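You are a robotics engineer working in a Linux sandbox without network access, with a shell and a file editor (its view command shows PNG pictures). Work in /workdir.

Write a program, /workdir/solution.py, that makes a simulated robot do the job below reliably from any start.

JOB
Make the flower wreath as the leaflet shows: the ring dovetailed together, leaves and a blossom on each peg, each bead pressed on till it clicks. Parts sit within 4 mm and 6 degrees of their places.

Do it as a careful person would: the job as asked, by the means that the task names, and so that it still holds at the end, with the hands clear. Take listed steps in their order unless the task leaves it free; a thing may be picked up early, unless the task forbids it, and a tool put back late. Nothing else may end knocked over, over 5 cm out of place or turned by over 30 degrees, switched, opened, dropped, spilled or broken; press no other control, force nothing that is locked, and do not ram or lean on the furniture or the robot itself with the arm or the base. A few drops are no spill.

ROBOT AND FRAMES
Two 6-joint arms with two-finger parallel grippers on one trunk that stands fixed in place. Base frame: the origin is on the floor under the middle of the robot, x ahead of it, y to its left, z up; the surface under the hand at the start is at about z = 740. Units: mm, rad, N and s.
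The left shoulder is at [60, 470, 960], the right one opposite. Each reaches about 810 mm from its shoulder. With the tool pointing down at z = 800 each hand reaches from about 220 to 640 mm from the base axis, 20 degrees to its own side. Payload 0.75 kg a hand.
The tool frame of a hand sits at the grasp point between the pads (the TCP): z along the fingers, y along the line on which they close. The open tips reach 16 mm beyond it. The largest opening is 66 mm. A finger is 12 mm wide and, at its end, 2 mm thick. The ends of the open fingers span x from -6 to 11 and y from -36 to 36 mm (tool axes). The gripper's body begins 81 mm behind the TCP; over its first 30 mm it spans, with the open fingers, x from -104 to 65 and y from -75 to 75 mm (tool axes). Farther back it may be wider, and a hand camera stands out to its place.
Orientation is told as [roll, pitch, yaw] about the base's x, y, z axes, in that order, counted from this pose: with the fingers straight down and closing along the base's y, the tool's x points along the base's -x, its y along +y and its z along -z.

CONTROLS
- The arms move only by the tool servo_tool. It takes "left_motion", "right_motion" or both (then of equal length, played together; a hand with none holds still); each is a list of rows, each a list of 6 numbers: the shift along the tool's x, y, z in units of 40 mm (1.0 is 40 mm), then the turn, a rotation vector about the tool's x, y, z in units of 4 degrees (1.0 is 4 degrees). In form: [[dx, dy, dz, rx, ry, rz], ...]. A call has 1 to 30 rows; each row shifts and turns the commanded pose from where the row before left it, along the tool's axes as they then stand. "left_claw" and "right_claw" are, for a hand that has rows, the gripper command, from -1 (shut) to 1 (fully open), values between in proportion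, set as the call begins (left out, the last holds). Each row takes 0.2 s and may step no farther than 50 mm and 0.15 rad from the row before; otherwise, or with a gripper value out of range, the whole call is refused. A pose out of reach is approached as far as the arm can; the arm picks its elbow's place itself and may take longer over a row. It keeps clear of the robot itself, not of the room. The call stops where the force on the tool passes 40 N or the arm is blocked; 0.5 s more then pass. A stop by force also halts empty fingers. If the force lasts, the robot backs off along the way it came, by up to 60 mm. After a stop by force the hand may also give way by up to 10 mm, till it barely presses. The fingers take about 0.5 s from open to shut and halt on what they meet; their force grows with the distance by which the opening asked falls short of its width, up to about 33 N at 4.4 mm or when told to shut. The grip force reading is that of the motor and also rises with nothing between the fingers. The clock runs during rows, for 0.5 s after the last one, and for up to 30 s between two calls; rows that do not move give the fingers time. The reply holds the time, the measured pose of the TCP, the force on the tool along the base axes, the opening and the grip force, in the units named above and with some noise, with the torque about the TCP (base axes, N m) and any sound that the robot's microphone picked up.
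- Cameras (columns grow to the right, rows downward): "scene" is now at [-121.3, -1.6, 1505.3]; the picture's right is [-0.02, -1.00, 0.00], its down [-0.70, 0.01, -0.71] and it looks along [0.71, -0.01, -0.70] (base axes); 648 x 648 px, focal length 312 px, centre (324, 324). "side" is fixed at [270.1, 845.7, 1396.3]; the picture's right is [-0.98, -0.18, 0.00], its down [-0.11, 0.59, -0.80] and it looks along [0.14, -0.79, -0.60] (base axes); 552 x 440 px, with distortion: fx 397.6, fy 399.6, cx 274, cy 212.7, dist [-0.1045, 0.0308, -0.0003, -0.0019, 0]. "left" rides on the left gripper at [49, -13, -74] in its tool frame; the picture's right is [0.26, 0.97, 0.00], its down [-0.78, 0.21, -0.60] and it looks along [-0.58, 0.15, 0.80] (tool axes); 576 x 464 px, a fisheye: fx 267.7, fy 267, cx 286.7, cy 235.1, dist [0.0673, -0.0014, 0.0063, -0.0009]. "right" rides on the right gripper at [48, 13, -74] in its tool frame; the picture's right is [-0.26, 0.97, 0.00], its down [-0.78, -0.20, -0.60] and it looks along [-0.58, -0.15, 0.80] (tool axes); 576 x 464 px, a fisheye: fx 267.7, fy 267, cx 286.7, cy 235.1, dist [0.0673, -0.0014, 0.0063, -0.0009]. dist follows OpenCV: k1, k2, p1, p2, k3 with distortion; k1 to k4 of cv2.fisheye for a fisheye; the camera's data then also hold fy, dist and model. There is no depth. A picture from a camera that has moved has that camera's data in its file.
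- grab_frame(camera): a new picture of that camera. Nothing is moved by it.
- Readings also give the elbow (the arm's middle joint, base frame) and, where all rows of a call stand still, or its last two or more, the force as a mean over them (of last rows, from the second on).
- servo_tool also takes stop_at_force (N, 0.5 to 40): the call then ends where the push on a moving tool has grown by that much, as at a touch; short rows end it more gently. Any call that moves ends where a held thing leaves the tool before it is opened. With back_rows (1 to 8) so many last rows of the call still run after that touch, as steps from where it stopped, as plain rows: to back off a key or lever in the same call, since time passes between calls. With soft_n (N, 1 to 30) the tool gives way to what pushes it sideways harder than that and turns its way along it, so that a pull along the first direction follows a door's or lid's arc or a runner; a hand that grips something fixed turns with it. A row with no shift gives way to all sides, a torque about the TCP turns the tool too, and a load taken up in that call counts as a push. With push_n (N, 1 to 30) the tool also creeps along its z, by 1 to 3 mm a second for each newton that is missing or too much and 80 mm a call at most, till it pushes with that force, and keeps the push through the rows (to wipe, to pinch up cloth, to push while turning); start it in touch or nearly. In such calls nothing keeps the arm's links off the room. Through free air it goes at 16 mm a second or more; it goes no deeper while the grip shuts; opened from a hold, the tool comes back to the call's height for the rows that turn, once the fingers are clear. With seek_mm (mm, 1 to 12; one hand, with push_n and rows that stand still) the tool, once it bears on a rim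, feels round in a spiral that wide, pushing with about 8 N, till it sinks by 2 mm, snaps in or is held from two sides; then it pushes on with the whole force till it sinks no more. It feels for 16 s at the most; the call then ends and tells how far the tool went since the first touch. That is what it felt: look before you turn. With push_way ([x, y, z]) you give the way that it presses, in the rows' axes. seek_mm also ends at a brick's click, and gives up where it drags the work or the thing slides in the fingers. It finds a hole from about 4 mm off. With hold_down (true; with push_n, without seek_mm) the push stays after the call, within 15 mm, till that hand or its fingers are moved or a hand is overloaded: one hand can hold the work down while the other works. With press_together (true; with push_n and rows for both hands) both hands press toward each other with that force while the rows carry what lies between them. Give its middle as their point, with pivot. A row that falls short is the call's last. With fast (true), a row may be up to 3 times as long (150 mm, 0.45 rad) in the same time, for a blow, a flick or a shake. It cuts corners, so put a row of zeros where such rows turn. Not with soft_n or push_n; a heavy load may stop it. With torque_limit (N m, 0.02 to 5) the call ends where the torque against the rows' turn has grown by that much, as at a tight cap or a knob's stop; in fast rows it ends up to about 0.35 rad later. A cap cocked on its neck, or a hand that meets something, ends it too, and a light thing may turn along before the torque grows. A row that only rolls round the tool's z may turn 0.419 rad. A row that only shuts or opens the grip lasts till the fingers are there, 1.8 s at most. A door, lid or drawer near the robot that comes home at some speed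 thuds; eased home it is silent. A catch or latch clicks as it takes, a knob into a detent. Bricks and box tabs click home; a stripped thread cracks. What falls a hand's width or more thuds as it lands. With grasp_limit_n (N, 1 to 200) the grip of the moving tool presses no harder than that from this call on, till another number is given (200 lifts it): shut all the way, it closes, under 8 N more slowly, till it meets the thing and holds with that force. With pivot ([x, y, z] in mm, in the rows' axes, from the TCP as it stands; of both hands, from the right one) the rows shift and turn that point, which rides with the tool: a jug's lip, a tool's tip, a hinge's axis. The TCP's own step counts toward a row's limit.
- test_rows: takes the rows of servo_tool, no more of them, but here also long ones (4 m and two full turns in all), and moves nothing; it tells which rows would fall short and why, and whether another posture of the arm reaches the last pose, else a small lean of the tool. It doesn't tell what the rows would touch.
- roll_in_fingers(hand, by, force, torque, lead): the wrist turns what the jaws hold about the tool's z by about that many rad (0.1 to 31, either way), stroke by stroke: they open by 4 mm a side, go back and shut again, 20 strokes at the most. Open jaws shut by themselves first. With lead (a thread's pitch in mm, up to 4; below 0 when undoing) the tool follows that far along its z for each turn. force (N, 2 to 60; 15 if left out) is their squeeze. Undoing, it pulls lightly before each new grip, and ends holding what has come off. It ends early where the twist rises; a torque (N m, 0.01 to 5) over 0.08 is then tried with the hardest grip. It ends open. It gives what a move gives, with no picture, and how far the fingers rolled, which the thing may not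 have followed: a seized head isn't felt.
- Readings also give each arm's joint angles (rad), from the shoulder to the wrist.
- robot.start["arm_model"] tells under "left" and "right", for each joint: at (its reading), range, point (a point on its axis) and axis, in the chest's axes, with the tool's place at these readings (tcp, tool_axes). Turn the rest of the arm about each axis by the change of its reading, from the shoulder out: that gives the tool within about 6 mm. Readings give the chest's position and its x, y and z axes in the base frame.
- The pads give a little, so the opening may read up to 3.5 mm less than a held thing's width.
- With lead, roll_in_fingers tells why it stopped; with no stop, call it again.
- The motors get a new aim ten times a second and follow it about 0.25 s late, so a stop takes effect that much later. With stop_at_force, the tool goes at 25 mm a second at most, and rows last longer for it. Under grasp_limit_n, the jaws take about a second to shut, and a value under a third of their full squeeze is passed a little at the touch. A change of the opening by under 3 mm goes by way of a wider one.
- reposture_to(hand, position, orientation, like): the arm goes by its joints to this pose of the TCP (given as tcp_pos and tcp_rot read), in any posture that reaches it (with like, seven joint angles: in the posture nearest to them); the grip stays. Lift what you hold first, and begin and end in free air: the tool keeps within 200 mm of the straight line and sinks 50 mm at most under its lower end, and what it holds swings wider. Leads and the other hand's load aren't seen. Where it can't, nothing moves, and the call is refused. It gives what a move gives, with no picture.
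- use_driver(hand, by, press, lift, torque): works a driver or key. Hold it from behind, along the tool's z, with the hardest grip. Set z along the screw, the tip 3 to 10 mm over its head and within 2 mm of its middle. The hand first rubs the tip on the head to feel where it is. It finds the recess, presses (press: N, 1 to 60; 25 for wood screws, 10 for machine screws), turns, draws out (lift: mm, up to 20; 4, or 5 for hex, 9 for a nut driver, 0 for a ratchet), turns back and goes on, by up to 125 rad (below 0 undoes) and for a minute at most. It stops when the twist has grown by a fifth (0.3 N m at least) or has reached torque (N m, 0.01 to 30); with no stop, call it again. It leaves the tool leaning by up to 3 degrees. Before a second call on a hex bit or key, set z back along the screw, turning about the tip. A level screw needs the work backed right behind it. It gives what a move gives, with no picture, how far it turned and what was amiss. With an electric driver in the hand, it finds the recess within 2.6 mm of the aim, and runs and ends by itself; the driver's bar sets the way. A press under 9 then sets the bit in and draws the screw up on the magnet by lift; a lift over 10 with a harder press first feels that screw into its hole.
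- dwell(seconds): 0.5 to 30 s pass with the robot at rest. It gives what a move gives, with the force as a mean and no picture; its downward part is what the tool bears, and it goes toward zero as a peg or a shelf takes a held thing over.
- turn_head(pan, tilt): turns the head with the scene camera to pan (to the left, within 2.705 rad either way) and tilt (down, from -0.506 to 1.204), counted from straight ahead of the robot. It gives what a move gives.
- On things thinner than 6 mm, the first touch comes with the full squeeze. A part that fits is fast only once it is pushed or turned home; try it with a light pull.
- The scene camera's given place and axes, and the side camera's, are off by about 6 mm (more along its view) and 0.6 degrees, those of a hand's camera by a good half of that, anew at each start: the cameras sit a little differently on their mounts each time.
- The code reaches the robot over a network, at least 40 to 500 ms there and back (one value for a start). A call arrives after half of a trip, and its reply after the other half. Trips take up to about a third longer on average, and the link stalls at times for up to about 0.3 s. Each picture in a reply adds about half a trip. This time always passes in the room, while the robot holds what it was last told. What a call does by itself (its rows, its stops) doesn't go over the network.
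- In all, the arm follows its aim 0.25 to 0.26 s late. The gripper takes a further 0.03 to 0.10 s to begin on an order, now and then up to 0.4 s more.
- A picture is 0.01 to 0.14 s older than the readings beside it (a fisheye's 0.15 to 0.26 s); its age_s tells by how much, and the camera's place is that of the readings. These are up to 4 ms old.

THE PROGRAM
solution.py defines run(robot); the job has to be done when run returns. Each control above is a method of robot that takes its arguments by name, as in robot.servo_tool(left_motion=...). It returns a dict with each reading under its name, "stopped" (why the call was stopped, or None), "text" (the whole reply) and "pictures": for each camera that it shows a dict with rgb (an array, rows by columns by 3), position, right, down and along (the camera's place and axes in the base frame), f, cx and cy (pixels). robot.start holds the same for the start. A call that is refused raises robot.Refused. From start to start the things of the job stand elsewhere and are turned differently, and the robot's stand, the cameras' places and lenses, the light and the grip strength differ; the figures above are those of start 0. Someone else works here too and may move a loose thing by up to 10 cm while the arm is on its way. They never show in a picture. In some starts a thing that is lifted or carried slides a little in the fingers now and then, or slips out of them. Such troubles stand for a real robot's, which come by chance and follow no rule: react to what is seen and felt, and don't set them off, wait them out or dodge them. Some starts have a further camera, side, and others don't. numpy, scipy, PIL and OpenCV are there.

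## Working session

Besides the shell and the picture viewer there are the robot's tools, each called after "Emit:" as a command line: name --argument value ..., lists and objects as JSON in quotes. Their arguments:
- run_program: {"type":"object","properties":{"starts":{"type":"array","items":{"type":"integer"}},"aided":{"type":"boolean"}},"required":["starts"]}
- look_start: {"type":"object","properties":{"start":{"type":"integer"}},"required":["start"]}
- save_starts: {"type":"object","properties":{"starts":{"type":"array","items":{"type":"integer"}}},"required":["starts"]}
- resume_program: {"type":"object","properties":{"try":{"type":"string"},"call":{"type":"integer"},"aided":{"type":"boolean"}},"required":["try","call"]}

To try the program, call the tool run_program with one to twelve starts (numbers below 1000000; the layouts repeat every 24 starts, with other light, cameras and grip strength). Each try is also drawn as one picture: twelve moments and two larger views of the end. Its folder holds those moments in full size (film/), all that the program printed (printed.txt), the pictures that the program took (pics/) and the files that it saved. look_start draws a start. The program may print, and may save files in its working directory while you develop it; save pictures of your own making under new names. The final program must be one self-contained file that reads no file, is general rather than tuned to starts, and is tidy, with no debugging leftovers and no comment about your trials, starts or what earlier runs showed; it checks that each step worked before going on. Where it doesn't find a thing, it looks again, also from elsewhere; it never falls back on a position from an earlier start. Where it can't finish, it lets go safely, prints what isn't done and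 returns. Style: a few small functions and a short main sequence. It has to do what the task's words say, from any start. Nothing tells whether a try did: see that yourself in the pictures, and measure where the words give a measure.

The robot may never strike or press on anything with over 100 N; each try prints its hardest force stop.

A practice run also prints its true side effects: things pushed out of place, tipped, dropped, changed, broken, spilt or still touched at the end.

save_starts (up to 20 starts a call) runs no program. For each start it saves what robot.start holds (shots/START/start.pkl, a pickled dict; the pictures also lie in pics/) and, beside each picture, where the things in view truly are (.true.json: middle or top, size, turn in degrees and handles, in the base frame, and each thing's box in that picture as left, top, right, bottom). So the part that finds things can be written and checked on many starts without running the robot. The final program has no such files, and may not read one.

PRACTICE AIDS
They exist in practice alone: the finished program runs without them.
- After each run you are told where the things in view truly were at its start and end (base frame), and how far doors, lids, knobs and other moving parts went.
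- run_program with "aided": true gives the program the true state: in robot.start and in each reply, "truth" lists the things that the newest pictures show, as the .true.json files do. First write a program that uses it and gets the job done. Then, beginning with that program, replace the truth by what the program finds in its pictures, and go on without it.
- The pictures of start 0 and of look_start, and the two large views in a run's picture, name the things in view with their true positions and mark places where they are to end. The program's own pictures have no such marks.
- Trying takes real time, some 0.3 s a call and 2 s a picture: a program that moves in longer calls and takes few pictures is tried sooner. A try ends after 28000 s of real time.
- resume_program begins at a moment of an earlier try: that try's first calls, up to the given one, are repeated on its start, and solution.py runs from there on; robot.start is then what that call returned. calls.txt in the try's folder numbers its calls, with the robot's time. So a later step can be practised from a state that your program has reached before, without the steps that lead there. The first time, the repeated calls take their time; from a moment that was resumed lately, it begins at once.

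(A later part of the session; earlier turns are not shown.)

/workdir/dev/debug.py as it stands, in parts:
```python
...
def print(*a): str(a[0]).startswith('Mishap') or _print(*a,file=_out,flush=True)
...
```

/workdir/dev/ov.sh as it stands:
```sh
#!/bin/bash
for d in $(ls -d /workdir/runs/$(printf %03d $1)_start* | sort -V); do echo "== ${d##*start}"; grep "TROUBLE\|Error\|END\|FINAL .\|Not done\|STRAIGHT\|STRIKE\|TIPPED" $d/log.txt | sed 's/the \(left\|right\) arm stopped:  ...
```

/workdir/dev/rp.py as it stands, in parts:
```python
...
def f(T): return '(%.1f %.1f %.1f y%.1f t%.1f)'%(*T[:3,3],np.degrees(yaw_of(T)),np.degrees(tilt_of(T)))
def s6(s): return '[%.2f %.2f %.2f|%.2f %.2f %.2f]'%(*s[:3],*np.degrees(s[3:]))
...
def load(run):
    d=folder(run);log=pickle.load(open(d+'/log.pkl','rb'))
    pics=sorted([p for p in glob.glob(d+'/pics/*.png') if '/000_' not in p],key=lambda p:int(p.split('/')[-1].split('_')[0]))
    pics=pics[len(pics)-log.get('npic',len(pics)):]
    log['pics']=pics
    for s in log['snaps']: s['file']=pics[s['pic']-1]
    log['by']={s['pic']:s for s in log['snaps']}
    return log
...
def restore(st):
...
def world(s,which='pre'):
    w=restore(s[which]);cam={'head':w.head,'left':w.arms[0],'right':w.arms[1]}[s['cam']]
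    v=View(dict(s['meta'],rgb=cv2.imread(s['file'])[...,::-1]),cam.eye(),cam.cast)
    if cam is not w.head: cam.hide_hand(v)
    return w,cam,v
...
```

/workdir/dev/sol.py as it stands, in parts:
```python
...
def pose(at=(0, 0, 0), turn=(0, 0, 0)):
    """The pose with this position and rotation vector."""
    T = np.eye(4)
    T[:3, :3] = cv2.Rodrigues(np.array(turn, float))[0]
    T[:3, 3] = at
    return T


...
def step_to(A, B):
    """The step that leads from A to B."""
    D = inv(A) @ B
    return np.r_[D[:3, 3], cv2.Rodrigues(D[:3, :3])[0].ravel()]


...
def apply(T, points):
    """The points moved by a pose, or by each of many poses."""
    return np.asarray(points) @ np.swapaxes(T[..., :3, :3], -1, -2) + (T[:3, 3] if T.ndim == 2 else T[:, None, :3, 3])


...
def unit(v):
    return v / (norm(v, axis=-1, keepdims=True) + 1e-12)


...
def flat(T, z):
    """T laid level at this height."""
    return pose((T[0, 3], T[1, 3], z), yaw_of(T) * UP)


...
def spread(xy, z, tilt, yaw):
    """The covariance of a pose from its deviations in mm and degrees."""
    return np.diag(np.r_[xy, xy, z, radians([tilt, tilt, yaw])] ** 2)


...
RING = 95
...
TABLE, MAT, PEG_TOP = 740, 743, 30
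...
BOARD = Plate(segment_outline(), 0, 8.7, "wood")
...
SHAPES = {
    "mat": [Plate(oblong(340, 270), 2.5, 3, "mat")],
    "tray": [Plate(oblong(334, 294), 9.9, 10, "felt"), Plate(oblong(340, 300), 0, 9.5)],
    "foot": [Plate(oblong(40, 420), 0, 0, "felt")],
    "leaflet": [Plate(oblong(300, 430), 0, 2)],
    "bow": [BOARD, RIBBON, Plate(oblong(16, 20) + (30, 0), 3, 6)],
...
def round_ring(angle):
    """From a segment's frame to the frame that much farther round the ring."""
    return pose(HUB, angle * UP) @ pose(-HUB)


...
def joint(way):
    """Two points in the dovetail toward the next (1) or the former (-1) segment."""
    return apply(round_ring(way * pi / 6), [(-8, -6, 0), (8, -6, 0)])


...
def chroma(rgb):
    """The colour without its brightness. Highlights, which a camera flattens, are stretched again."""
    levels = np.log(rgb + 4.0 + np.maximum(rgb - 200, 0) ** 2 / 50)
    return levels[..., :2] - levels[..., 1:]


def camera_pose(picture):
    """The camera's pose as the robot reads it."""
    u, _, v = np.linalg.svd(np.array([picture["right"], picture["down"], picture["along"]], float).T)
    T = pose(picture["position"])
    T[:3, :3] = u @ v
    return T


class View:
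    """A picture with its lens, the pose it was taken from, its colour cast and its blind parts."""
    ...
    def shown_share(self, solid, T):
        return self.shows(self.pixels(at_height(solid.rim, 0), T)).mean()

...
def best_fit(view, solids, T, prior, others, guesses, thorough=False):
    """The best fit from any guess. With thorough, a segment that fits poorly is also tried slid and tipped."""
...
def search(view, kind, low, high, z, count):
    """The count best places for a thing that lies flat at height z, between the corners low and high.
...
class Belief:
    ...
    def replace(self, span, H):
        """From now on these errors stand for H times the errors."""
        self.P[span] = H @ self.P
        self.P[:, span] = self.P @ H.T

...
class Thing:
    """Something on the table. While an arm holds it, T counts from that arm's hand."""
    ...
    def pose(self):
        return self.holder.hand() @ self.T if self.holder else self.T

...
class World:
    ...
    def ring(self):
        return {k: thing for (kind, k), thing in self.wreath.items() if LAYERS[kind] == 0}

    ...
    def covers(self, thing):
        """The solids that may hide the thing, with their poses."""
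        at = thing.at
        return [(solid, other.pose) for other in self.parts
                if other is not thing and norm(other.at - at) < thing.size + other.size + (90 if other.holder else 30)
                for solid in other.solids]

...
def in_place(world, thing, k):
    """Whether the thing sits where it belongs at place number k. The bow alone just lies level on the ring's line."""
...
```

```bash
cd /workdir && cat dev/rp.py | cut -c1-260; cat dev/ends.py | cut -c1-300; cat dev/fake.py | cut -c1-220 | head -60; ls -d runs/02[4-9]_* | wc -l; ls runs/02[4-9]_*/log.pkl | wc -l; nproc; cat runs/031_start121/pics/535_left.json | tr -d ' \n'
```

```text
"""replay helpers: load(run) ; world(snap,'pre'|'post') -> (world, camera, view)"""
from sol import *
import pickle,glob,zlib,sys,time
np.set_printoptions(precision=2,suppress=True,linewidth=200)
def f(T): return '(%.1f %.1f %.1f y%.1f t%.1f)'%(*T[:3,3],np.degrees(yaw_of(T)),np.degrees(tilt_of(T)))
def s6(s): return '[%.2f %.2f %.2f|%.2f %.2f %.2f]'%(*s[:3],*np.degrees(s[3:]))
def folder(run):
    a,b=run.split('_') if '_' in run else (None,run)
    return sorted(glob.glob('/workdir/runs/%s_start%s'%('%03d'%int(a) if a else '*',b)))[-1]
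def load(run):
    d=folder(run);log=pickle.load(open(d+'/log.pkl','rb'))
    pics=sorted([p for p in glob.glob(d+'/pics/*.png') if '/000_' not in p],key=lambda p:int(p.split('/')[-1].split('_')[0]))
    pics=pics[len(pics)-log.get('npic',len(pics)):]
    log['pics']=pics
    for s in log['snaps']: s['file']=pics[s['pic']-1]
    log['by']={s['pic']:s for s in log['snaps']}
    return log
def name(w,t): return t.kind[:2]+str(w.of_kind(t.kind).index(t))
def thing(w,n): return [t for t in w.boards+w.parts+w.fixtures if name(w,t)==n][0]
def restore(st):
    w=World.__new__(World);w.robot=None;w.wreath={};w.lost=set();w.belief=Belief();w.boards,w.parts,w.fixtures=[],[],[]
    if st['P']:
        P=np.frombuffer(zlib.decompress(st['P'])).reshape(st['n'],st['n']);w.belief.P=P+np.triu(P,1).T
    cams=[]
    for cls,d in zip((Head,Arm,Arm),st['cams']):
        c=cls.__new__(cls);c.__dict__.update({k:(v.copy() if hasattr(v,'copy') else v) for k,v in d.items()});c.belief=w.belief;c.held=c.last_held=None;cams.append(c);w.belief.nodes.append(c)
    w.head,w.arms=cams[0],cams[1:];w.middle=st['middle']
    for kind,T,holder,span,g,*more in st['things']:
        t=Thing(kind,T.copy());getattr(w,g).append(t)
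        if more: t.__dict__.update(more[0])
        if span is not None: t.span=span;w.belief.nodes.append(t)
        if holder: t.holder=w.arms[holder=='right'];t.holder.held=t
    for k,v in st.get('extra',{}).items(): setattr(w,k,{a:thing(w,b) for a,b in v.items()})
    return w
def world(s,which='pre'):
    w=restore(s[which]);cam={'head':w.head,'left':w.arms[0],'right':w.arms[1]}[s['cam']]
    v=View(dict(s['meta'],rgb=cv2.imread(s['file'])[...,::-1]),cam.eye(),cam.cast)
    if cam is not w.head: cam.hide_hand(v)
    return w,cam,v
def draw(w,v,sc=1,crop=None,plain=False,label=''):
    im=np.uint8(v.rgb[...,::-1]);x0,y0=0,0
    if crop: x0,y0,x1,y1=crop;im=im[y0:y1,x0:x1]
    im=cv2.resize(im,None,fx=sc,fy=sc,interpolation=cv2.INTER_CUBIC)
    for t in [] if plain else w.boards+w.parts+w.fixtures:
        T=t.pose
        if (inv(v.T)@T)[2,3]<0: continue
        for so in t.solids:
            p=so.edges(lambda p:v.pixels(p,T),apply(inv(T),v.T[:3,3]))[0]
            if not len(p): continue
            px=v.pixels(p,T)
            for q,ok in zip(px,v.shows(px)):
                c=((q-(x0,y0)+.5)*sc-.5).round().astype(int)
                if ok and 0<=c[0]<im.shape[1] and 0<=c[1]<im.shape[0]: im[c[1]:c[1]+1+(sc>1.4),c[0]:c[0]+1+(sc>1.4)]=(0,0,255) if so.hue else (255,255,0)
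        c=(v.pixels(t.at[None])[0]-(x0,y0))*sc
        if abs(c).max()<3000: cv2.putText(im,name(w,t),(int(c[0])+12,int(c[1])-12),0,.4,(255,255,255),1)
    cv2.putText(im,label,(5,18),0,.6,(0,255,255),2)
    return im
def refilter(log,first,last):
    """runs the filter anew over snaps first..last (no handling in between)"""
    w=restore(log['by'][first]['pre'])
    for n in range(first,last+1):
        if n not in log['by']: continue
        s=log['by'][n];w0,c0,v=world(s);c=([w.head]+w.arms)[([w0.head]+w0.arms).index(c0)]
        c.mount,c.opening,c.cast=c0.mount,c0.opening,c0.cast;c.note(c.shoulder@chain(c0.q));v.T=c.eye()
        seen=w.study(c,v,[thing(w,a) for a in s['wanted']])
        yield n,w,c,v,seen
import sys,numpy as np
rows=[np.array(l.split(),float) for f in sys.argv[1:] for l in open(f)];E=lambda d:np.exp(1j*np.radians(d));D=[]
for r in rows:
    a=r[1:].reshape(16,3);p=a[:,0]+1j*a[:,1];y=a[:,2];out=E(y+90)
    # box middles to the parts' own origins
    p[0]-=out[0]*(4.1-3.0j);p[1::3]-=out[1::3]*(-4.5-2.9j);p[3::3]-=out[3::3]*1.6
    hub=p[0]-95*out[0];k=np.round(np.degrees(np.angle((p-hub)/out[0]))/60)
    dev=abs(p-hub-95*out[0]*E(60*k));per=np.r_[360,[360,180,72]*5];turn=abs((y-y[0]-60*k+per/2)%per-per/2)
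    ok=all(sorted(k[j::3]%6)==[1,2,3,4,5] for j in(1,2,3))
    peg={kk%6:(pp,o) for kk,pp,o in zip(k[1::3],p[1::3],out[1::3])}
    rel=[(pp-peg[kk%6][0])/peg[kk%6][1] for j in (2,3) for kk,pp in zip(k[j::3],p[j::3])]
    c=np.mean([peg[1][0]+peg[4][0],peg[2][0]+peg[5][0]])/2
    D.append([np.mean(rel[:5]),np.mean(rel[5:]),(p[0]+peg[3][0]-2*c)/out[0]])
    print(int(r[0]),'all pegs filled',ok,'from the bow: max %.1f mm %.0f deg;'%(dev.max(),turn.max()),'from own peg %.1f mm'%np.abs(rel).max())
print(np.mean(D,0).round(2))
# dry run with a perfect arm and no pictures: finds coding errors and plan failures
import sys,pickle,numpy as np
G={};exec(compile(open('/workdir/solution.py').read(),'/workdir/solution.py','exec'),G)
from kin import *
o=pickle.load(open(f'/workdir/runs/008_start{sys.argv[1]}/log.pkl','rb'))
class R:
    class Refused(Exception): pass
    def __init__(s): s.start=o[0];s.T={h:readT(o[0],h) for h in SH};s.w={h:66 for h in SH};s.t=0
    def reply(s):
        d=dict(stopped=None,text='clock'+'\nheard: snap'*(G['_G'].get('press') is not None),clock=s.t)
        for h in SH:
            q=ik(h,s.T[h]);lo,hi=G['friction'](q);s.q=getattr(s,'q',{});s.q[h]=np.clip(s.q.get(h,q),q-hi,q-lo);T=fk(h,s.q[h])
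            d[h+'_tcp_pos']=T[:3,3];d[h+'_tcp_rot']=Rot.from_matrix(T[:3,:3]@R0).as_euler('xyz');d[h+'_gripper_width']=s.w[h];d[h+'_ft_force']=[0,0,0]
        return d
    def turn_head(s,**k): return s.reply()
    def dwell(s,**k): return s.reply()
    def reposture_to(s,hand,position,orientation,like): s.T[hand]=T_(Rof(orientation),position);s.t+=1;return s.reply()
    def servo_tool(s,**k):
        for h in SH:
            for r in k.get(h+'_motion',[]):
                r=np.array(r);assert np.linalg.norm(r[:3])*40<50 and np.radians(np.linalg.norm(r[3:])*4)<.15,r
                s.T[h]=s.T[h]@T_(Rot.from_rotvec(np.radians(4*r[3:])).as_matrix(),40*r[:3]);s.t+=.2
            if h+'_claw' in k: s.w[h]=33*(1+k[h+'_claw']) or W[0]-2
        s.t+=.7;return s.reply()
    def grab_frame(s,camera):
        if camera=='scene': return o[8]
        p=dict(o[0]['pictures'][camera]);C=readT(s.reply(),camera)@np.linalg.inv(readT(o[0],camera))@G['camera_pose'](p)
        p.update(position=C[:3,3],right=C[:3,0],down=C[:3,1],along=C[:3,2]);return dict(pictures={camera:p},text='')
W=[0]
G['World'].study=lambda w,c,v,wanted=():set(w.parts)
def _anchor(w,arm):
    if not w.parts:
        v=w.head.view();w.hide_leaflet(v)
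        for kind,n in G['SETS'].items():
            for sc,T in G['search'](v,kind,*G['PARTS_AREA'],G['RESTING'][kind],n):
                t=w.enter(kind,T,w.head)
                if t.kind not in G['SYMMETRY']: t.T[2,3]=w.ground(t.at[None])[0]-t.solids[0].low
    return True
G['World'].anchor=_anchor
G['_wrap'](None,'grasp',None,lambda w,m:W.__setitem__(0,m.width))
import os;os.chdir('/workdir/tmp');G['run'](R())
61
61
2
{"position":[529.4,94.9,906.4],"right":[-0.9663,-0.2495,0.0645],"down":[-0.211,0.9097,0.3577],"along":[-0.1479,0.3321,-0.9316],"f":267.7,"cx":286.7,"cy":235.1,"fy":267.0,"dist":[0.0673,-0.0014,0.0063,-0.0009],"model":"fisheye","age_s":0.182}
```

```bash
cd /workdir && cat src/a_geometry.py | sed -n 1,109p | grep -n "^def \|\"\"\"" | head -60; sed -n '/^def spread/,/^$/p' src/a_geometry.py; sed -n '/^def joint/,$p' src/b_parts.py; grep -c . dev/ends31.txt; grep -h "STRIKE" runs/02[4-9]_*/log.txt | head -30; grep -l "STRIKE \(se\|bo\)" runs/02[4-9]_*/log.txt
```

```text
1:"""Makes the flower wreath.
6:"""
24:def pose(at=(0, 0, 0), turn=(0, 0, 0)):
25:    """The pose with this position and rotation vector."""
32:def about(axis, angle):
33:    """A turn about the axis "x", "y" or "z"."""
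37:def stepped(T, step):
38:    """T after a shift and a turn along its own axes."""
42:def step_to(A, B):
43:    """The step that leads from A to B."""
48:def raised(T, height):
52:def apply(T, points):
53:    """The points moved by a pose, or by each of many poses."""
57:def adjoint(T):
58:    """Turns a small step in T's own frame into the same step in the frame that T is given in."""
63:def unit(v):
67:def polar(radius, angle):
71:def at_height(points, z):
75:def yaw_of(T):
79:def tilt_of(T):
83:def flat(T, z):
84:    """T laid level at this height."""
88:def grid(low, high, cell):
92:def along_loop(corners, count):
93:    """Evenly spaced places on a closed polygon: the corner before each, and the share of that side."""
99:def sample(image, pixels, outside=0):
100:    """The image's values at these (column, row) places, given as a list or as a grid."""
107:def spread(xy, z, tilt, yaw):
108:    """The covariance of a pose from its deviations in mm and degrees."""
def spread(xy, z, tilt, yaw):
    """The covariance of a pose from its deviations in mm and degrees."""
    return np.diag(np.r_[xy, xy, z, radians([tilt, tilt, yaw])] ** 2)
def joint(way):
    """Two points in the dovetail toward the next (1) or the former (-1) segment."""
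    return apply(round_ring(way * pi / 6), [(-8, -6, 0), (8, -6, 0)])


def bead_height(tilt):
    """How high a bead's middle lies when its axis leans that far."""
    return -apply(about("y", tilt), BEAD.points)[:, 2].min()
12
1002 STRIKE le4 (531.6 -38.3 753.3 y115.0 t0.0)
1130 STRIKE le4 (537.2 -43.5 753.2 y106.0 t0.2)
1196 STRIKE le2 (556.8 -15.1 753.3 y-89.4 t0.2)
 567 STRIKE se0 (547.6 326.5 750.1 y119.4 t0.1)
1103 STRIKE pu0 (506.9 -223.6 807.6 y153.7 t14.1)
1318 STRIKE bl1 (402.6 -79.6 757.1 y-112.9 t0.1)
1358 STRIKE le3 (410.9 -85.2 753.5 y157.2 t0.4)
 175 STRIKE bo0 (551.2 -18.0 742.6 y95.8 t0.8)
 369 STRIKE se2 (574.5 140.5 780.4 y-154.7 t6.0)
 974 STRIKE be0 (588.1 140.4 750.1 y-0.0 t0.0)
 480 STRIKE se2 (471.3 203.8 825.6 y38.1 t23.8)
 102 STRIKE se3 (616.8 181.2 750.9 y-140.1 t0.3)
1052 STRIKE pu1 (590.0 -148.4 801.7 y82.7 t1.6)
 134 STRIKE se2 (635.7 183.9 749.3 y100.2 t0.7)
1402 STRIKE bo0 (482.3 -27.6 742.7 y-0.2 t0.9)
1476 STRIKE bo0 (481.2 -29.9 743.2 y2.5 t3.2)
1679 STRIKE bl1 (433.4 -114.3 757.2 y12.6 t0.2)
1729 STRIKE se2 (434.8 44.0 742.8 y55.8 t0.5)
2008 STRIKE pu0 (341.1 55.3 756.9 y-26.9 t0.1)
2033 STRIKE pi0 (291.5 -23.6 757.1 y-106.9 t0.2)
2296 STRIKE le2 (433.4 -107.0 753.8 y-150.4 t1.3)
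2468 STRIKE le1 (293.5 -23.4 753.3 y89.1 t0.1)
1231 STRIKE bo0 (516.2 116.8 742.8 y40.5 t0.7)
1269 STRIKE bo0 (518.2 116.6 742.8 y38.9 t0.0)
1463 STRIKE bo0 (583.1 -77.6 742.8 y-29.4 t1.4)
1671 STRIKE se0 (581.5 20.4 742.7 y30.2 t0.3)
1914 STRIKE pu0 (415.5 -72.5 757.1 y-7.4 t0.1)
1997 STRIKE pi0 (415.6 21.5 757.1 y148.1 t0.1)
2077 STRIKE pu0 (499.3 66.9 756.9 y19.0 t0.1)
2333 STRIKE bl1 (498.9 -120.8 757.1 y-19.2 t0.0)
runs/027_start75/log.txt
runs/027_start84/log.txt
runs/027_start88/log.txt
runs/027_start90/log.txt
runs/027_start91/log.txt
runs/028_start100/log.txt
runs/028_start101/log.txt
runs/028_start104/log.txt
runs/028_start93/log.txt
runs/028_start94/log.txt
runs/028_start95/log.txt
runs/028_start96/log.txt
runs/028_start97/log.txt
runs/028_start98/log.txt
runs/028_start99/log.txt
```

```bash
cd /workdir/dev && sed -n '/def hide_hand/,/^    def /p' ../src/d_arms.py; cat > t_ride.py <<'E'
from rp import *
import json
P='/workdir/runs/031_start121/pics/'
def view(n,cast):
    m=json.load(open(P+n+'.json'));m['rgb']=cv2.imread(P+n+'.png')[...,::-1]
    v=View(m,camera_pose(m),cast)
    dark=np.uint8((cv2.blur(v.rgb,(5,5)).max(2)<62)&(norm(chroma(cv2.blur(v.rgb,(5,5)))-cast,axis=-1)<.22))
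    v.blind|=cv2.dilate(cv2.morphologyEx(dark,cv2.MORPH_OPEN,np.ones((7,7))),np.ones((9,9)))
    return v
im=np.float32(cv2.imread(P+'535_left.png')[...,::-1]);cast=np.median(chroma(im[330:400,180:330]),(0,1));print(cast)
if __name__=='__main__':
  for n in ('298_left','535_left','540_left','663_left','1188_left','1191_left'):
    v=view(n,cast);e=v.T[:3,3];F={}
    for kind,c in (('bow',1),('segment',3)):
        for sc,T in search(v,kind,e[:2]-200,e[:2]+200,MAT,c):
            if sc<.2: continue
            fit=best_fit(v,SHAPES[kind],T,spread(8,10,8,8),[],[None,T],True)
            if fit.hits: print(n,kind,'%.2f'%sc,fit.hits,'%.2f'%fit.share,f(fit.T),fit.T[2,:2],[apply(fit.T,joint(w))[:,2].mean().round(1) for w in(-1,1)])
E
time python3 t_ride.py
```

```text
    def hide_hand(self, view):
        view.blind[int(0.86 * len(view.blind)):] = 1
        for points in both_fingers(FINGER, self.opening) + both_fingers(KNUCKLE, self.opening):
            between = np.vstack([np.linspace(a, b, 6) for a, b in itertools.combinations(points, 2)])
            hull = cv2.convexHull(np.int32(view.pixels(between, self.hand())))
            cv2.fillPoly(view.blind, [hull], 1)
            cv2.polylines(view.blind, [hull], True, 1, 5)

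    def find_fingers(self, view):
[ 0.02 -0.04]
298_left bow 0.63 166 0.86 (525.3 108.1 733.2 y43.6 t2.4) [0.04 0.01] [np.float64(732.1), np.float64(733.1)]
298_left segment 0.69 248 0.97 (355.8 -1.2 728.7 y62.5 t2.3) [0.04 0.  ] [np.float64(728.0), np.float64(728.3)]
298_left segment 0.52 151 0.87 (432.4 138.0 730.6 y101.1 t1.5) [ 0.02 -0.01] [np.float64(730.8), np.float64(729.9)]
298_left segment 0.48 130 0.91 (441.5 256.8 746.6 y29.0 t1.1) [0.   0.02] [np.float64(745.5), np.float64(747.3)]
535_left bow 0.46 90 0.66 (558.8 62.1 733.5 y23.5 t5.3) [0.04 0.08] [np.float64(728.5), np.float64(736.7)]
535_left segment 0.56 173 0.94 (436.8 94.9 730.9 y110.7 t0.8) [ 0.01 -0.01] [np.float64(731.0), np.float64(730.6)]
535_left segment 0.37 100 0.68 (558.9 61.3 733.9 y23.1 t3.5) [0.   0.06] [np.float64(730.7), np.float64(736.4)]
535_left segment 0.33 29 0.15 (490.3 109.3 748.2 y97.5 t3.0) [-0.05 -0.02] [np.float64(750.1), np.float64(747.7)]
540_left bow 0.56 99 0.57 (558.5 50.2 732.1 y17.4 t10.0) [-0.16  0.06] [np.float64(731.4), np.float64(736.2)]
540_left segment 0.52 173 0.97 (433.3 92.4 727.8 y110.4 t1.1) [ 0.02 -0.01] [np.float64(727.9), np.float64(727.3)]
540_left segment 0.48 108 0.72 (563.3 17.7 729.5 y-1.0 t12.9) [-0.22  0.02] [np.float64(732.1), np.float64(732.5)]
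540_left segment 0.37 133 0.78 (562.0 1.8 727.6 y-11.5 t0.6) [-0.01 -0.  ] [np.float64(727.9), np.float64(727.6)]
663_left bow 0.41 45 0.29 (562.9 45.2 742.5 y12.8 t19.7) [0.34 0.02] [np.float64(736.3), np.float64(739.9)]
663_left segment 0.68 159 0.83 (431.7 88.5 738.0 y111.5 t3.9) [-0.03 -0.06] [np.float64(741.7), np.float64(735.6)]
663_left segment 0.52 163 0.80 (373.0 11.3 734.9 y173.9 t1.8) [-0.03 -0.01] [np.float64(736.0), np.float64(734.6)]
663_left segment 0.50 167 0.78 (563.8 -5.6 740.9 y-7.9 t2.1) [0.03 0.02] [np.float64(739.4), np.float64(741.3)]
1188_left bow 0.28 84 0.83 (529.7 90.7 739.3 y51.7 t11.6) [0.09 0.18] [np.float64(728.4), np.float64(746.1)]
1188_left segment 0.41 132 0.57 (434.8 93.3 734.8 y111.2 t1.6) [-0.02 -0.02] [np.float64(736.1), np.float64(734.4)]
1188_left segment 0.40 80 0.37 (618.8 -102.0 725.9 y-82.3 t11.1) [-0.03  0.19] [np.float64(716.4), np.float64(734.2)]
1188_left segment 0.35 80 0.40 (575.7 -96.7 734.7 y112.3 t19.8) [ 0.26 -0.21] [np.float64(741.9), np.float64(723.1)]
1191_left bow 0.46 150 0.80 (533.1 86.0 743.5 y52.2 t5.4) [-0.04  0.09] [np.float64(739.5), np.float64(747.5)]
1191_left segment 0.30 32 0.17 (520.6 205.4 735.7 y-93.9 t10.9) [-0.11  0.15] [np.float64(729.3), np.float64(743.3)]
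1191_left segment 0.30 34 0.23 (484.2 94.0 737.5 y-82.5 t9.6) [ 0.15 -0.06] [np.float64(738.5), np.float64(733.2)]
1191_left segment 0.28 45 0.25 (517.9 47.7 740.4 y-123.7 t14.3) [-0.25 -0.02] [np.float64(745.1), np.float64(742.2)]
real	0m4.439s
user	0m4.401s
sys	0m0.124s
```

```bash
cd /workdir/dev && cat > t_118.py <<'E'
import sys,numpy as np
np.set_printoptions(precision=1,suppress=True,linewidth=200)
rows=[np.array(l.split(),float) for f in ('ends30.txt','ends31.txt') for l in open(f)];E=lambda d:np.exp(1j*np.radians(d))
for r in rows:
    a=r[1:].reshape(16,3);p=a[:,0]+1j*a[:,1];y=a[:,2];out=E(y+90)
    p[0]-=out[0]*(4.1-3.0j);p[1::3]-=out[1::3]*(-4.5-2.9j);p[3::3]-=out[3::3]*1.6
    hub=p[0]-95*out[0];k=np.round(np.degrees(np.angle((p-hub)/out[0]))/60)
    Q=95*E(60*k);z=((p-p.mean())*np.conj(Q-Q.mean())).sum();rot=z/abs(z);scale=abs(z)/(abs(Q-Q.mean())**2).sum()
    best=abs(p-p.mean()-rot*(Q-Q.mean())).max()
    lo=[abs(p-(p[0]-95*o)-o*Q).max() for o in out[0]*E(np.array([-.5,0,.5]))]
    print(int(r[0]),'skew %.2f'%np.degrees(np.angle(rot/out[0])),'radius %+.1f'%(95*scale-95),'best fit %.1f'%best,'from bow',np.array(lo))
E
python3 t_118.py; for s in 118 ; do tail -22 ../runs/031_start$s/calls.txt | tr '\n' '|'; cat ../runs/031_start$s/printed.txt | cut -c1-100; done; grep -h SKEW ../runs/029_*/log.txt | cut -c1-40 | tr '\n' '|'
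```

```text
105 skew 0.12 radius +0.4 best fit 2.5 from bow [4.2 3.1 2.8]
106 skew 0.47 radius +0.2 best fit 1.5 from bow [3.5 2.3 1.9]
107 skew -0.10 radius +0.2 best fit 1.1 from bow [2.  1.5 2.9]
108 skew 0.19 radius +0.2 best fit 1.3 from bow [1.9 1.8 3.4]
109 skew -0.13 radius +0.2 best fit 1.3 from bow [2.3 1.8 3.3]
110 skew 0.08 radius +0.1 best fit 1.3 from bow [2.8 2.  3.3]
111 skew -0.60 radius +0.1 best fit 1.4 from bow [2. 2. 3.]
112 skew 0.91 radius +0.6 best fit 1.3 from bow [4.5 3.  2. ]
113 skew 0.19 radius +0.5 best fit 1.7 from bow [4.6 3.1 2.7]
114 skew 0.25 radius -0.0 best fit 1.7 from bow [2.8 1.9 1.7]
115 skew 0.24 radius -0.2 best fit 1.4 from bow [4.4 3.  2.3]
116 skew 0.21 radius -0.3 best fit 1.6 from bow [4.5 3.1 2.8]
117 skew -0.39 radius +0.2 best fit 1.1 from bow [2.3 2.1 3.3]
118 skew 0.73 radius -0.0 best fit 2.0 from bow [6.4 4.9 3.5]
119 skew 0.19 radius +0.0 best fit 1.7 from bow [3.9 2.8 2.1]
120 skew -0.71 radius +0.0 best fit 1.5 from bow [2.3 3.4 4.9]
121 skew 2.78 radius -0.8 best fit 5.2 from bow [13.8 13.  12.2]
122 skew 0.10 radius +1.0 best fit 1.9 from bow [2.9 2.2 3.6]
123 skew 0.25 radius -0.6 best fit 1.4 from bow [3.7 2.3 2.3]
124 skew 0.51 radius -0.2 best fit 1.1 from bow [5.  3.4 1.7]
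125 skew 0.66 radius -0.3 best fit 1.2 from bow [5.  3.6 2.1]
126 skew 0.02 radius +0.7 best fit 2.1 from bow [4.3 3.3 3.7]
127 skew 0.43 radius -0.3 best fit 2.0 from bow [5.5 3.9 2.5]
128 skew -0.46 radius +0.0 best fit 1.4 from bow [1.8 2.  3.4]
817 1344.8 s servo_tool|818 1346.2 s servo_tool|819 1346.3 s grab_frame|820 1353.8 s servo_tool|821 1357.4 s servo_tool|822 1357.5 s grab_frame|823 1365.2 s servo_tool|824 1371.8 s servo_tool|825 1373.8 s servo_tool|826 1373.9 s grab_frame|827 1381.5 s servo_tool|828 1382.7 s servo_tool|829 1383.6 s reposture_to|830 1384.4 s servo_tool|831 1389.8 s servo_tool|832 1390.0 s grab_frame|833 1392.1 s servo_tool|834 1393.0 s reposture_to|835 1393.8 s servo_tool|836 1399.2 s servo_tool|837 1400.0 s reposture_to|838 1400.8 s servo_tool|Mishap: the right arm stopped: stopped in row 15 (right hand): the held thing left the tool; the com
Mishap: the right arm stopped: stopped in row 11 (right hand): the held thing left the tool; the com
Mishap: the right arm stopped: stopped in row 4 (right hand): the held thing left the tool; the comm
1827 SKEW -0.20 true 0.47  (495.5 187.9 |1859 SKEW -0.03 true -0.46  (495.6 187.9|
```

```bash
cd /workdir/dev && cat > t_ride2.py <<'E'
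import os;os.environ['OPENBLAS_NUM_THREADS']='1'
from rp import *
from multiprocessing import Pool
def merits(v,t,T,covers):
    T=T.copy()
    hyp=[T]+[T@pose(m,(way*9/RING,0,0))@pose(-m) for way in(-1,1) for m in [joint(-way).mean(0)]]
    return [best_fit(v,t.solids,h,spread(3,.5,.3,3),covers,[None,h]).merit for h in hyp]
def one(d):
    r=d.split('/')[-1].replace('start','');log=load(r);out=[];flag=[]
    for s in log['snaps']:
        if s['cam']=='head' or any(t[2] for t in s['post']['things']): continue
        w=restore(s['post'])
        flag+=[(r,s['pic'],k,len(w.wreath)) for k,t in w.ring().items() if not in_place(w,t,k)]
        if not 2<=len(w.wreath)<=7: continue
        w,c,v=world(s,'post');e=v.T[:3,3]
        for k,t in w.ring().items():
            sh=v.shown_share(BOARD,t.T);st=unit(e-t.at)[2]
            if sh>.6 and st>.6 and norm(e-t.at)<240: out.append((r,s['pic'],k,sh,st,norm(e-t.at),*merits(v,t,t.T,w.covers(t))))
    return out,flag
if __name__=='__main__':
    R=Pool(2).map(one,sorted(glob.glob('/workdir/runs/02[79]_*')))
    out=sum((r[0] for r in R),[]);print(len(out),'flags',sum((r[1] for r in R),[])[:40])
    A=np.array([o[2:] for o in out]);ratio=A[:,5:].max(1)/(A[:,4]+10)
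    for nm,m in(('bow',A[:,0]==0),('seg',A[:,0]>0)): print(nm,m.sum(),np.percentile(ratio[m],[5,25,50,75,95,99,100]),np.percentile(A[m,4],[5,50,95]))
    for i in np.argsort(-ratio)[:8]: print(out[i][:3],np.array(out[i][3:]))
E
time python3 t_ride2.py
cat > t_ride3.py <<'E'
from t_ride import *
from t_ride2 import merits
for n in ('298_left','535_left','540_left','663_left','1188_left','1191_left'):
    v=view(n,cast);e=v.T[:3,3]
    F=[best_fit(v,SHAPES['segment'],T,spread(8,10,8,8),[],[None,T],True) for sc,T in search(v,'segment',e[:2]-200,e[:2]+200,MAT,3)]
    F=[x for x in F if x.hits and norm(x.T[:2,3]-(434,110))<35]
    if not F: continue
    S=max(F,key=lambda x:x.merit).T;t=Thing('bow',S@round_ring(-pi/3))
    B=search(v,'bow',e[:2]-200,e[:2]+200,t.T[2,3],1)[0][1];B=S@flat(inv(S)@B,0)
    cov=[(so,X) for X in(S,B@round_ring(-pi/3)) for so in SHAPES['segment']]
    print(n,np.array(merits(v,t,t.T,cov)),np.array(merits(v,t,B,cov)),s6(step_to(t.T,B)))
E
python3 t_ride3.py
```

```text
233 flags [('027_84', 39, 4, 3), ('027_84', 40, 4, 3)]
bow 48 [0.43 0.65 0.84 0.96 1.04 1.07 1.09] [ 47.31  73.09 137.55]
seg 185 [0.47 0.65 0.74 0.84 1.05 1.12 1.16] [ 63.4  101.82 175.95]
('027_86', 73, 4) [  0.86   0.71 222.64 143.   126.94 177.  ]
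('027_87', 77, 4) [  0.91   0.71 233.57 149.   135.77 182.  ]
('027_87', 60, 5) [  0.66   0.92 120.    71.    89.9   57.73]
('027_86', 74, 4) [  0.6    0.66 208.09  97.26  90.33 118.95]
('027_73', 54, 5) [  0.75   0.84 181.26  84.    80.51 104.  ]
('027_86', 49, 2) [  0.67   0.87 181.78 117.   140.27 111.23]
('027_87', 82, 0) [  0.67   0.75 217.29  68.    85.27  75.45]
('027_85', 73, 3) [  0.75   0.9  158.37  46.    61.    32.27]
[ 0.02 -0.04]
298_left [ 90.25 120.6  108.19] [ 87.49 124.98 105.02] [2.21 -1.41 0.00|0.00 -0.00 3.93]
535_left [2.16 0.58 0.29] [43.43 32.77 52.65] [3.74 -34.17 0.00|-0.00 0.00 -28.23]
540_left [0.71 1.39 1.45] [46.24 42.24 56.44] [3.01 -37.10 -0.00|-0.00 0.00 -27.90]
663_left [3.8  4.62 7.82] [29.48 33.33 12.82] [-9.30 -38.72 -0.00|0.00 0.00 -36.54]
1188_left [0.   0.   4.67] [0.   0.96 0.18] [-9.57 50.85 0.00|0.00 0.00 -111.24]
real	0m16.168s
user	0m21.046s
sys	0m0.642s
```

```bash
cd /workdir && for d in runs/03[01]_*; do cmp -s $d/solution.py solution.py && echo -n "same " || echo -n "DIFF "; done; echo; python3 -c "import ast;ast.parse(open('solution.py').read());print('parses')"; grep -n "open(\|pickle\|imwrite\|imread\|truth\|debug\|TODO\|print(" solution.py; head -22 solution.py; echo drops; grep -c "left the tool" runs/03[01]_*/printed.txt | awk -F: '$2>0{n++;s+=$2}END{print s" in "n" tries"}'; grep -H "Not done" runs/03[01]_*/printed.txt; grep -h Mishap runs/03[01]_*/printed.txt | sed 's/row [0-9]*/row/; s/left arm\|right arm/arm/; s/(.* hand)//' | cut -c1-90 | sort | uniq -c | sort -rn
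```

```text
same same same same same same same same same same same same same same same same same same same same same same same same 
parses
2058:            print(f"Mishap: {trouble}.")
2191:        print(f"Not done: the {kind} at place {k}, counted round the ring from the bow.")
"""Makes the flower wreath.

The head camera finds the parts. The hand cameras then follow their edges, and one Kalman
filter keeps the poses of all parts together with the errors of the arms' readings.
Lengths are in mm and angles in rad; a pose is a 4 x 4 matrix.
"""
import collections
import functools
import itertools
import re

import cv2
import numpy as np
from numpy import pi, radians
from numpy.linalg import inv, norm, solve
from scipy.ndimage import gaussian_filter, median_filter
from scipy.optimize import linear_sum_assignment

UP = np.array([0.0, 0.0, 1.0])


# ---------------------------------------------------------------------------- geometry
drops
21 in 13 tries
runs/031_start121/printed.txt:Not done: the bow at place 0, counted round the ring from the bow.
     21 Mishap: the arm stopped: stopped in row : the held thing left the tool; the commanded pose
      6 Mishap: the bead lies otherwise than planned.
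      4 Mishap: the bead does not show where it was.
      3 Mishap: the segment does not show where it was.
      1 Mishap: the segment lies otherwise than planned.
      1 Mishap: the segment does not go in.
      1 Mishap: the purple lies otherwise than planned.
      1 Mishap: the grasp of the purple failed.
      1 Mishap: the bow does not show where it was.
      1 Mishap: the arm stopped: stopped in row : the force on the tool passed its limit at 40 N (
      1 Mishap: the arm does not reach.
```

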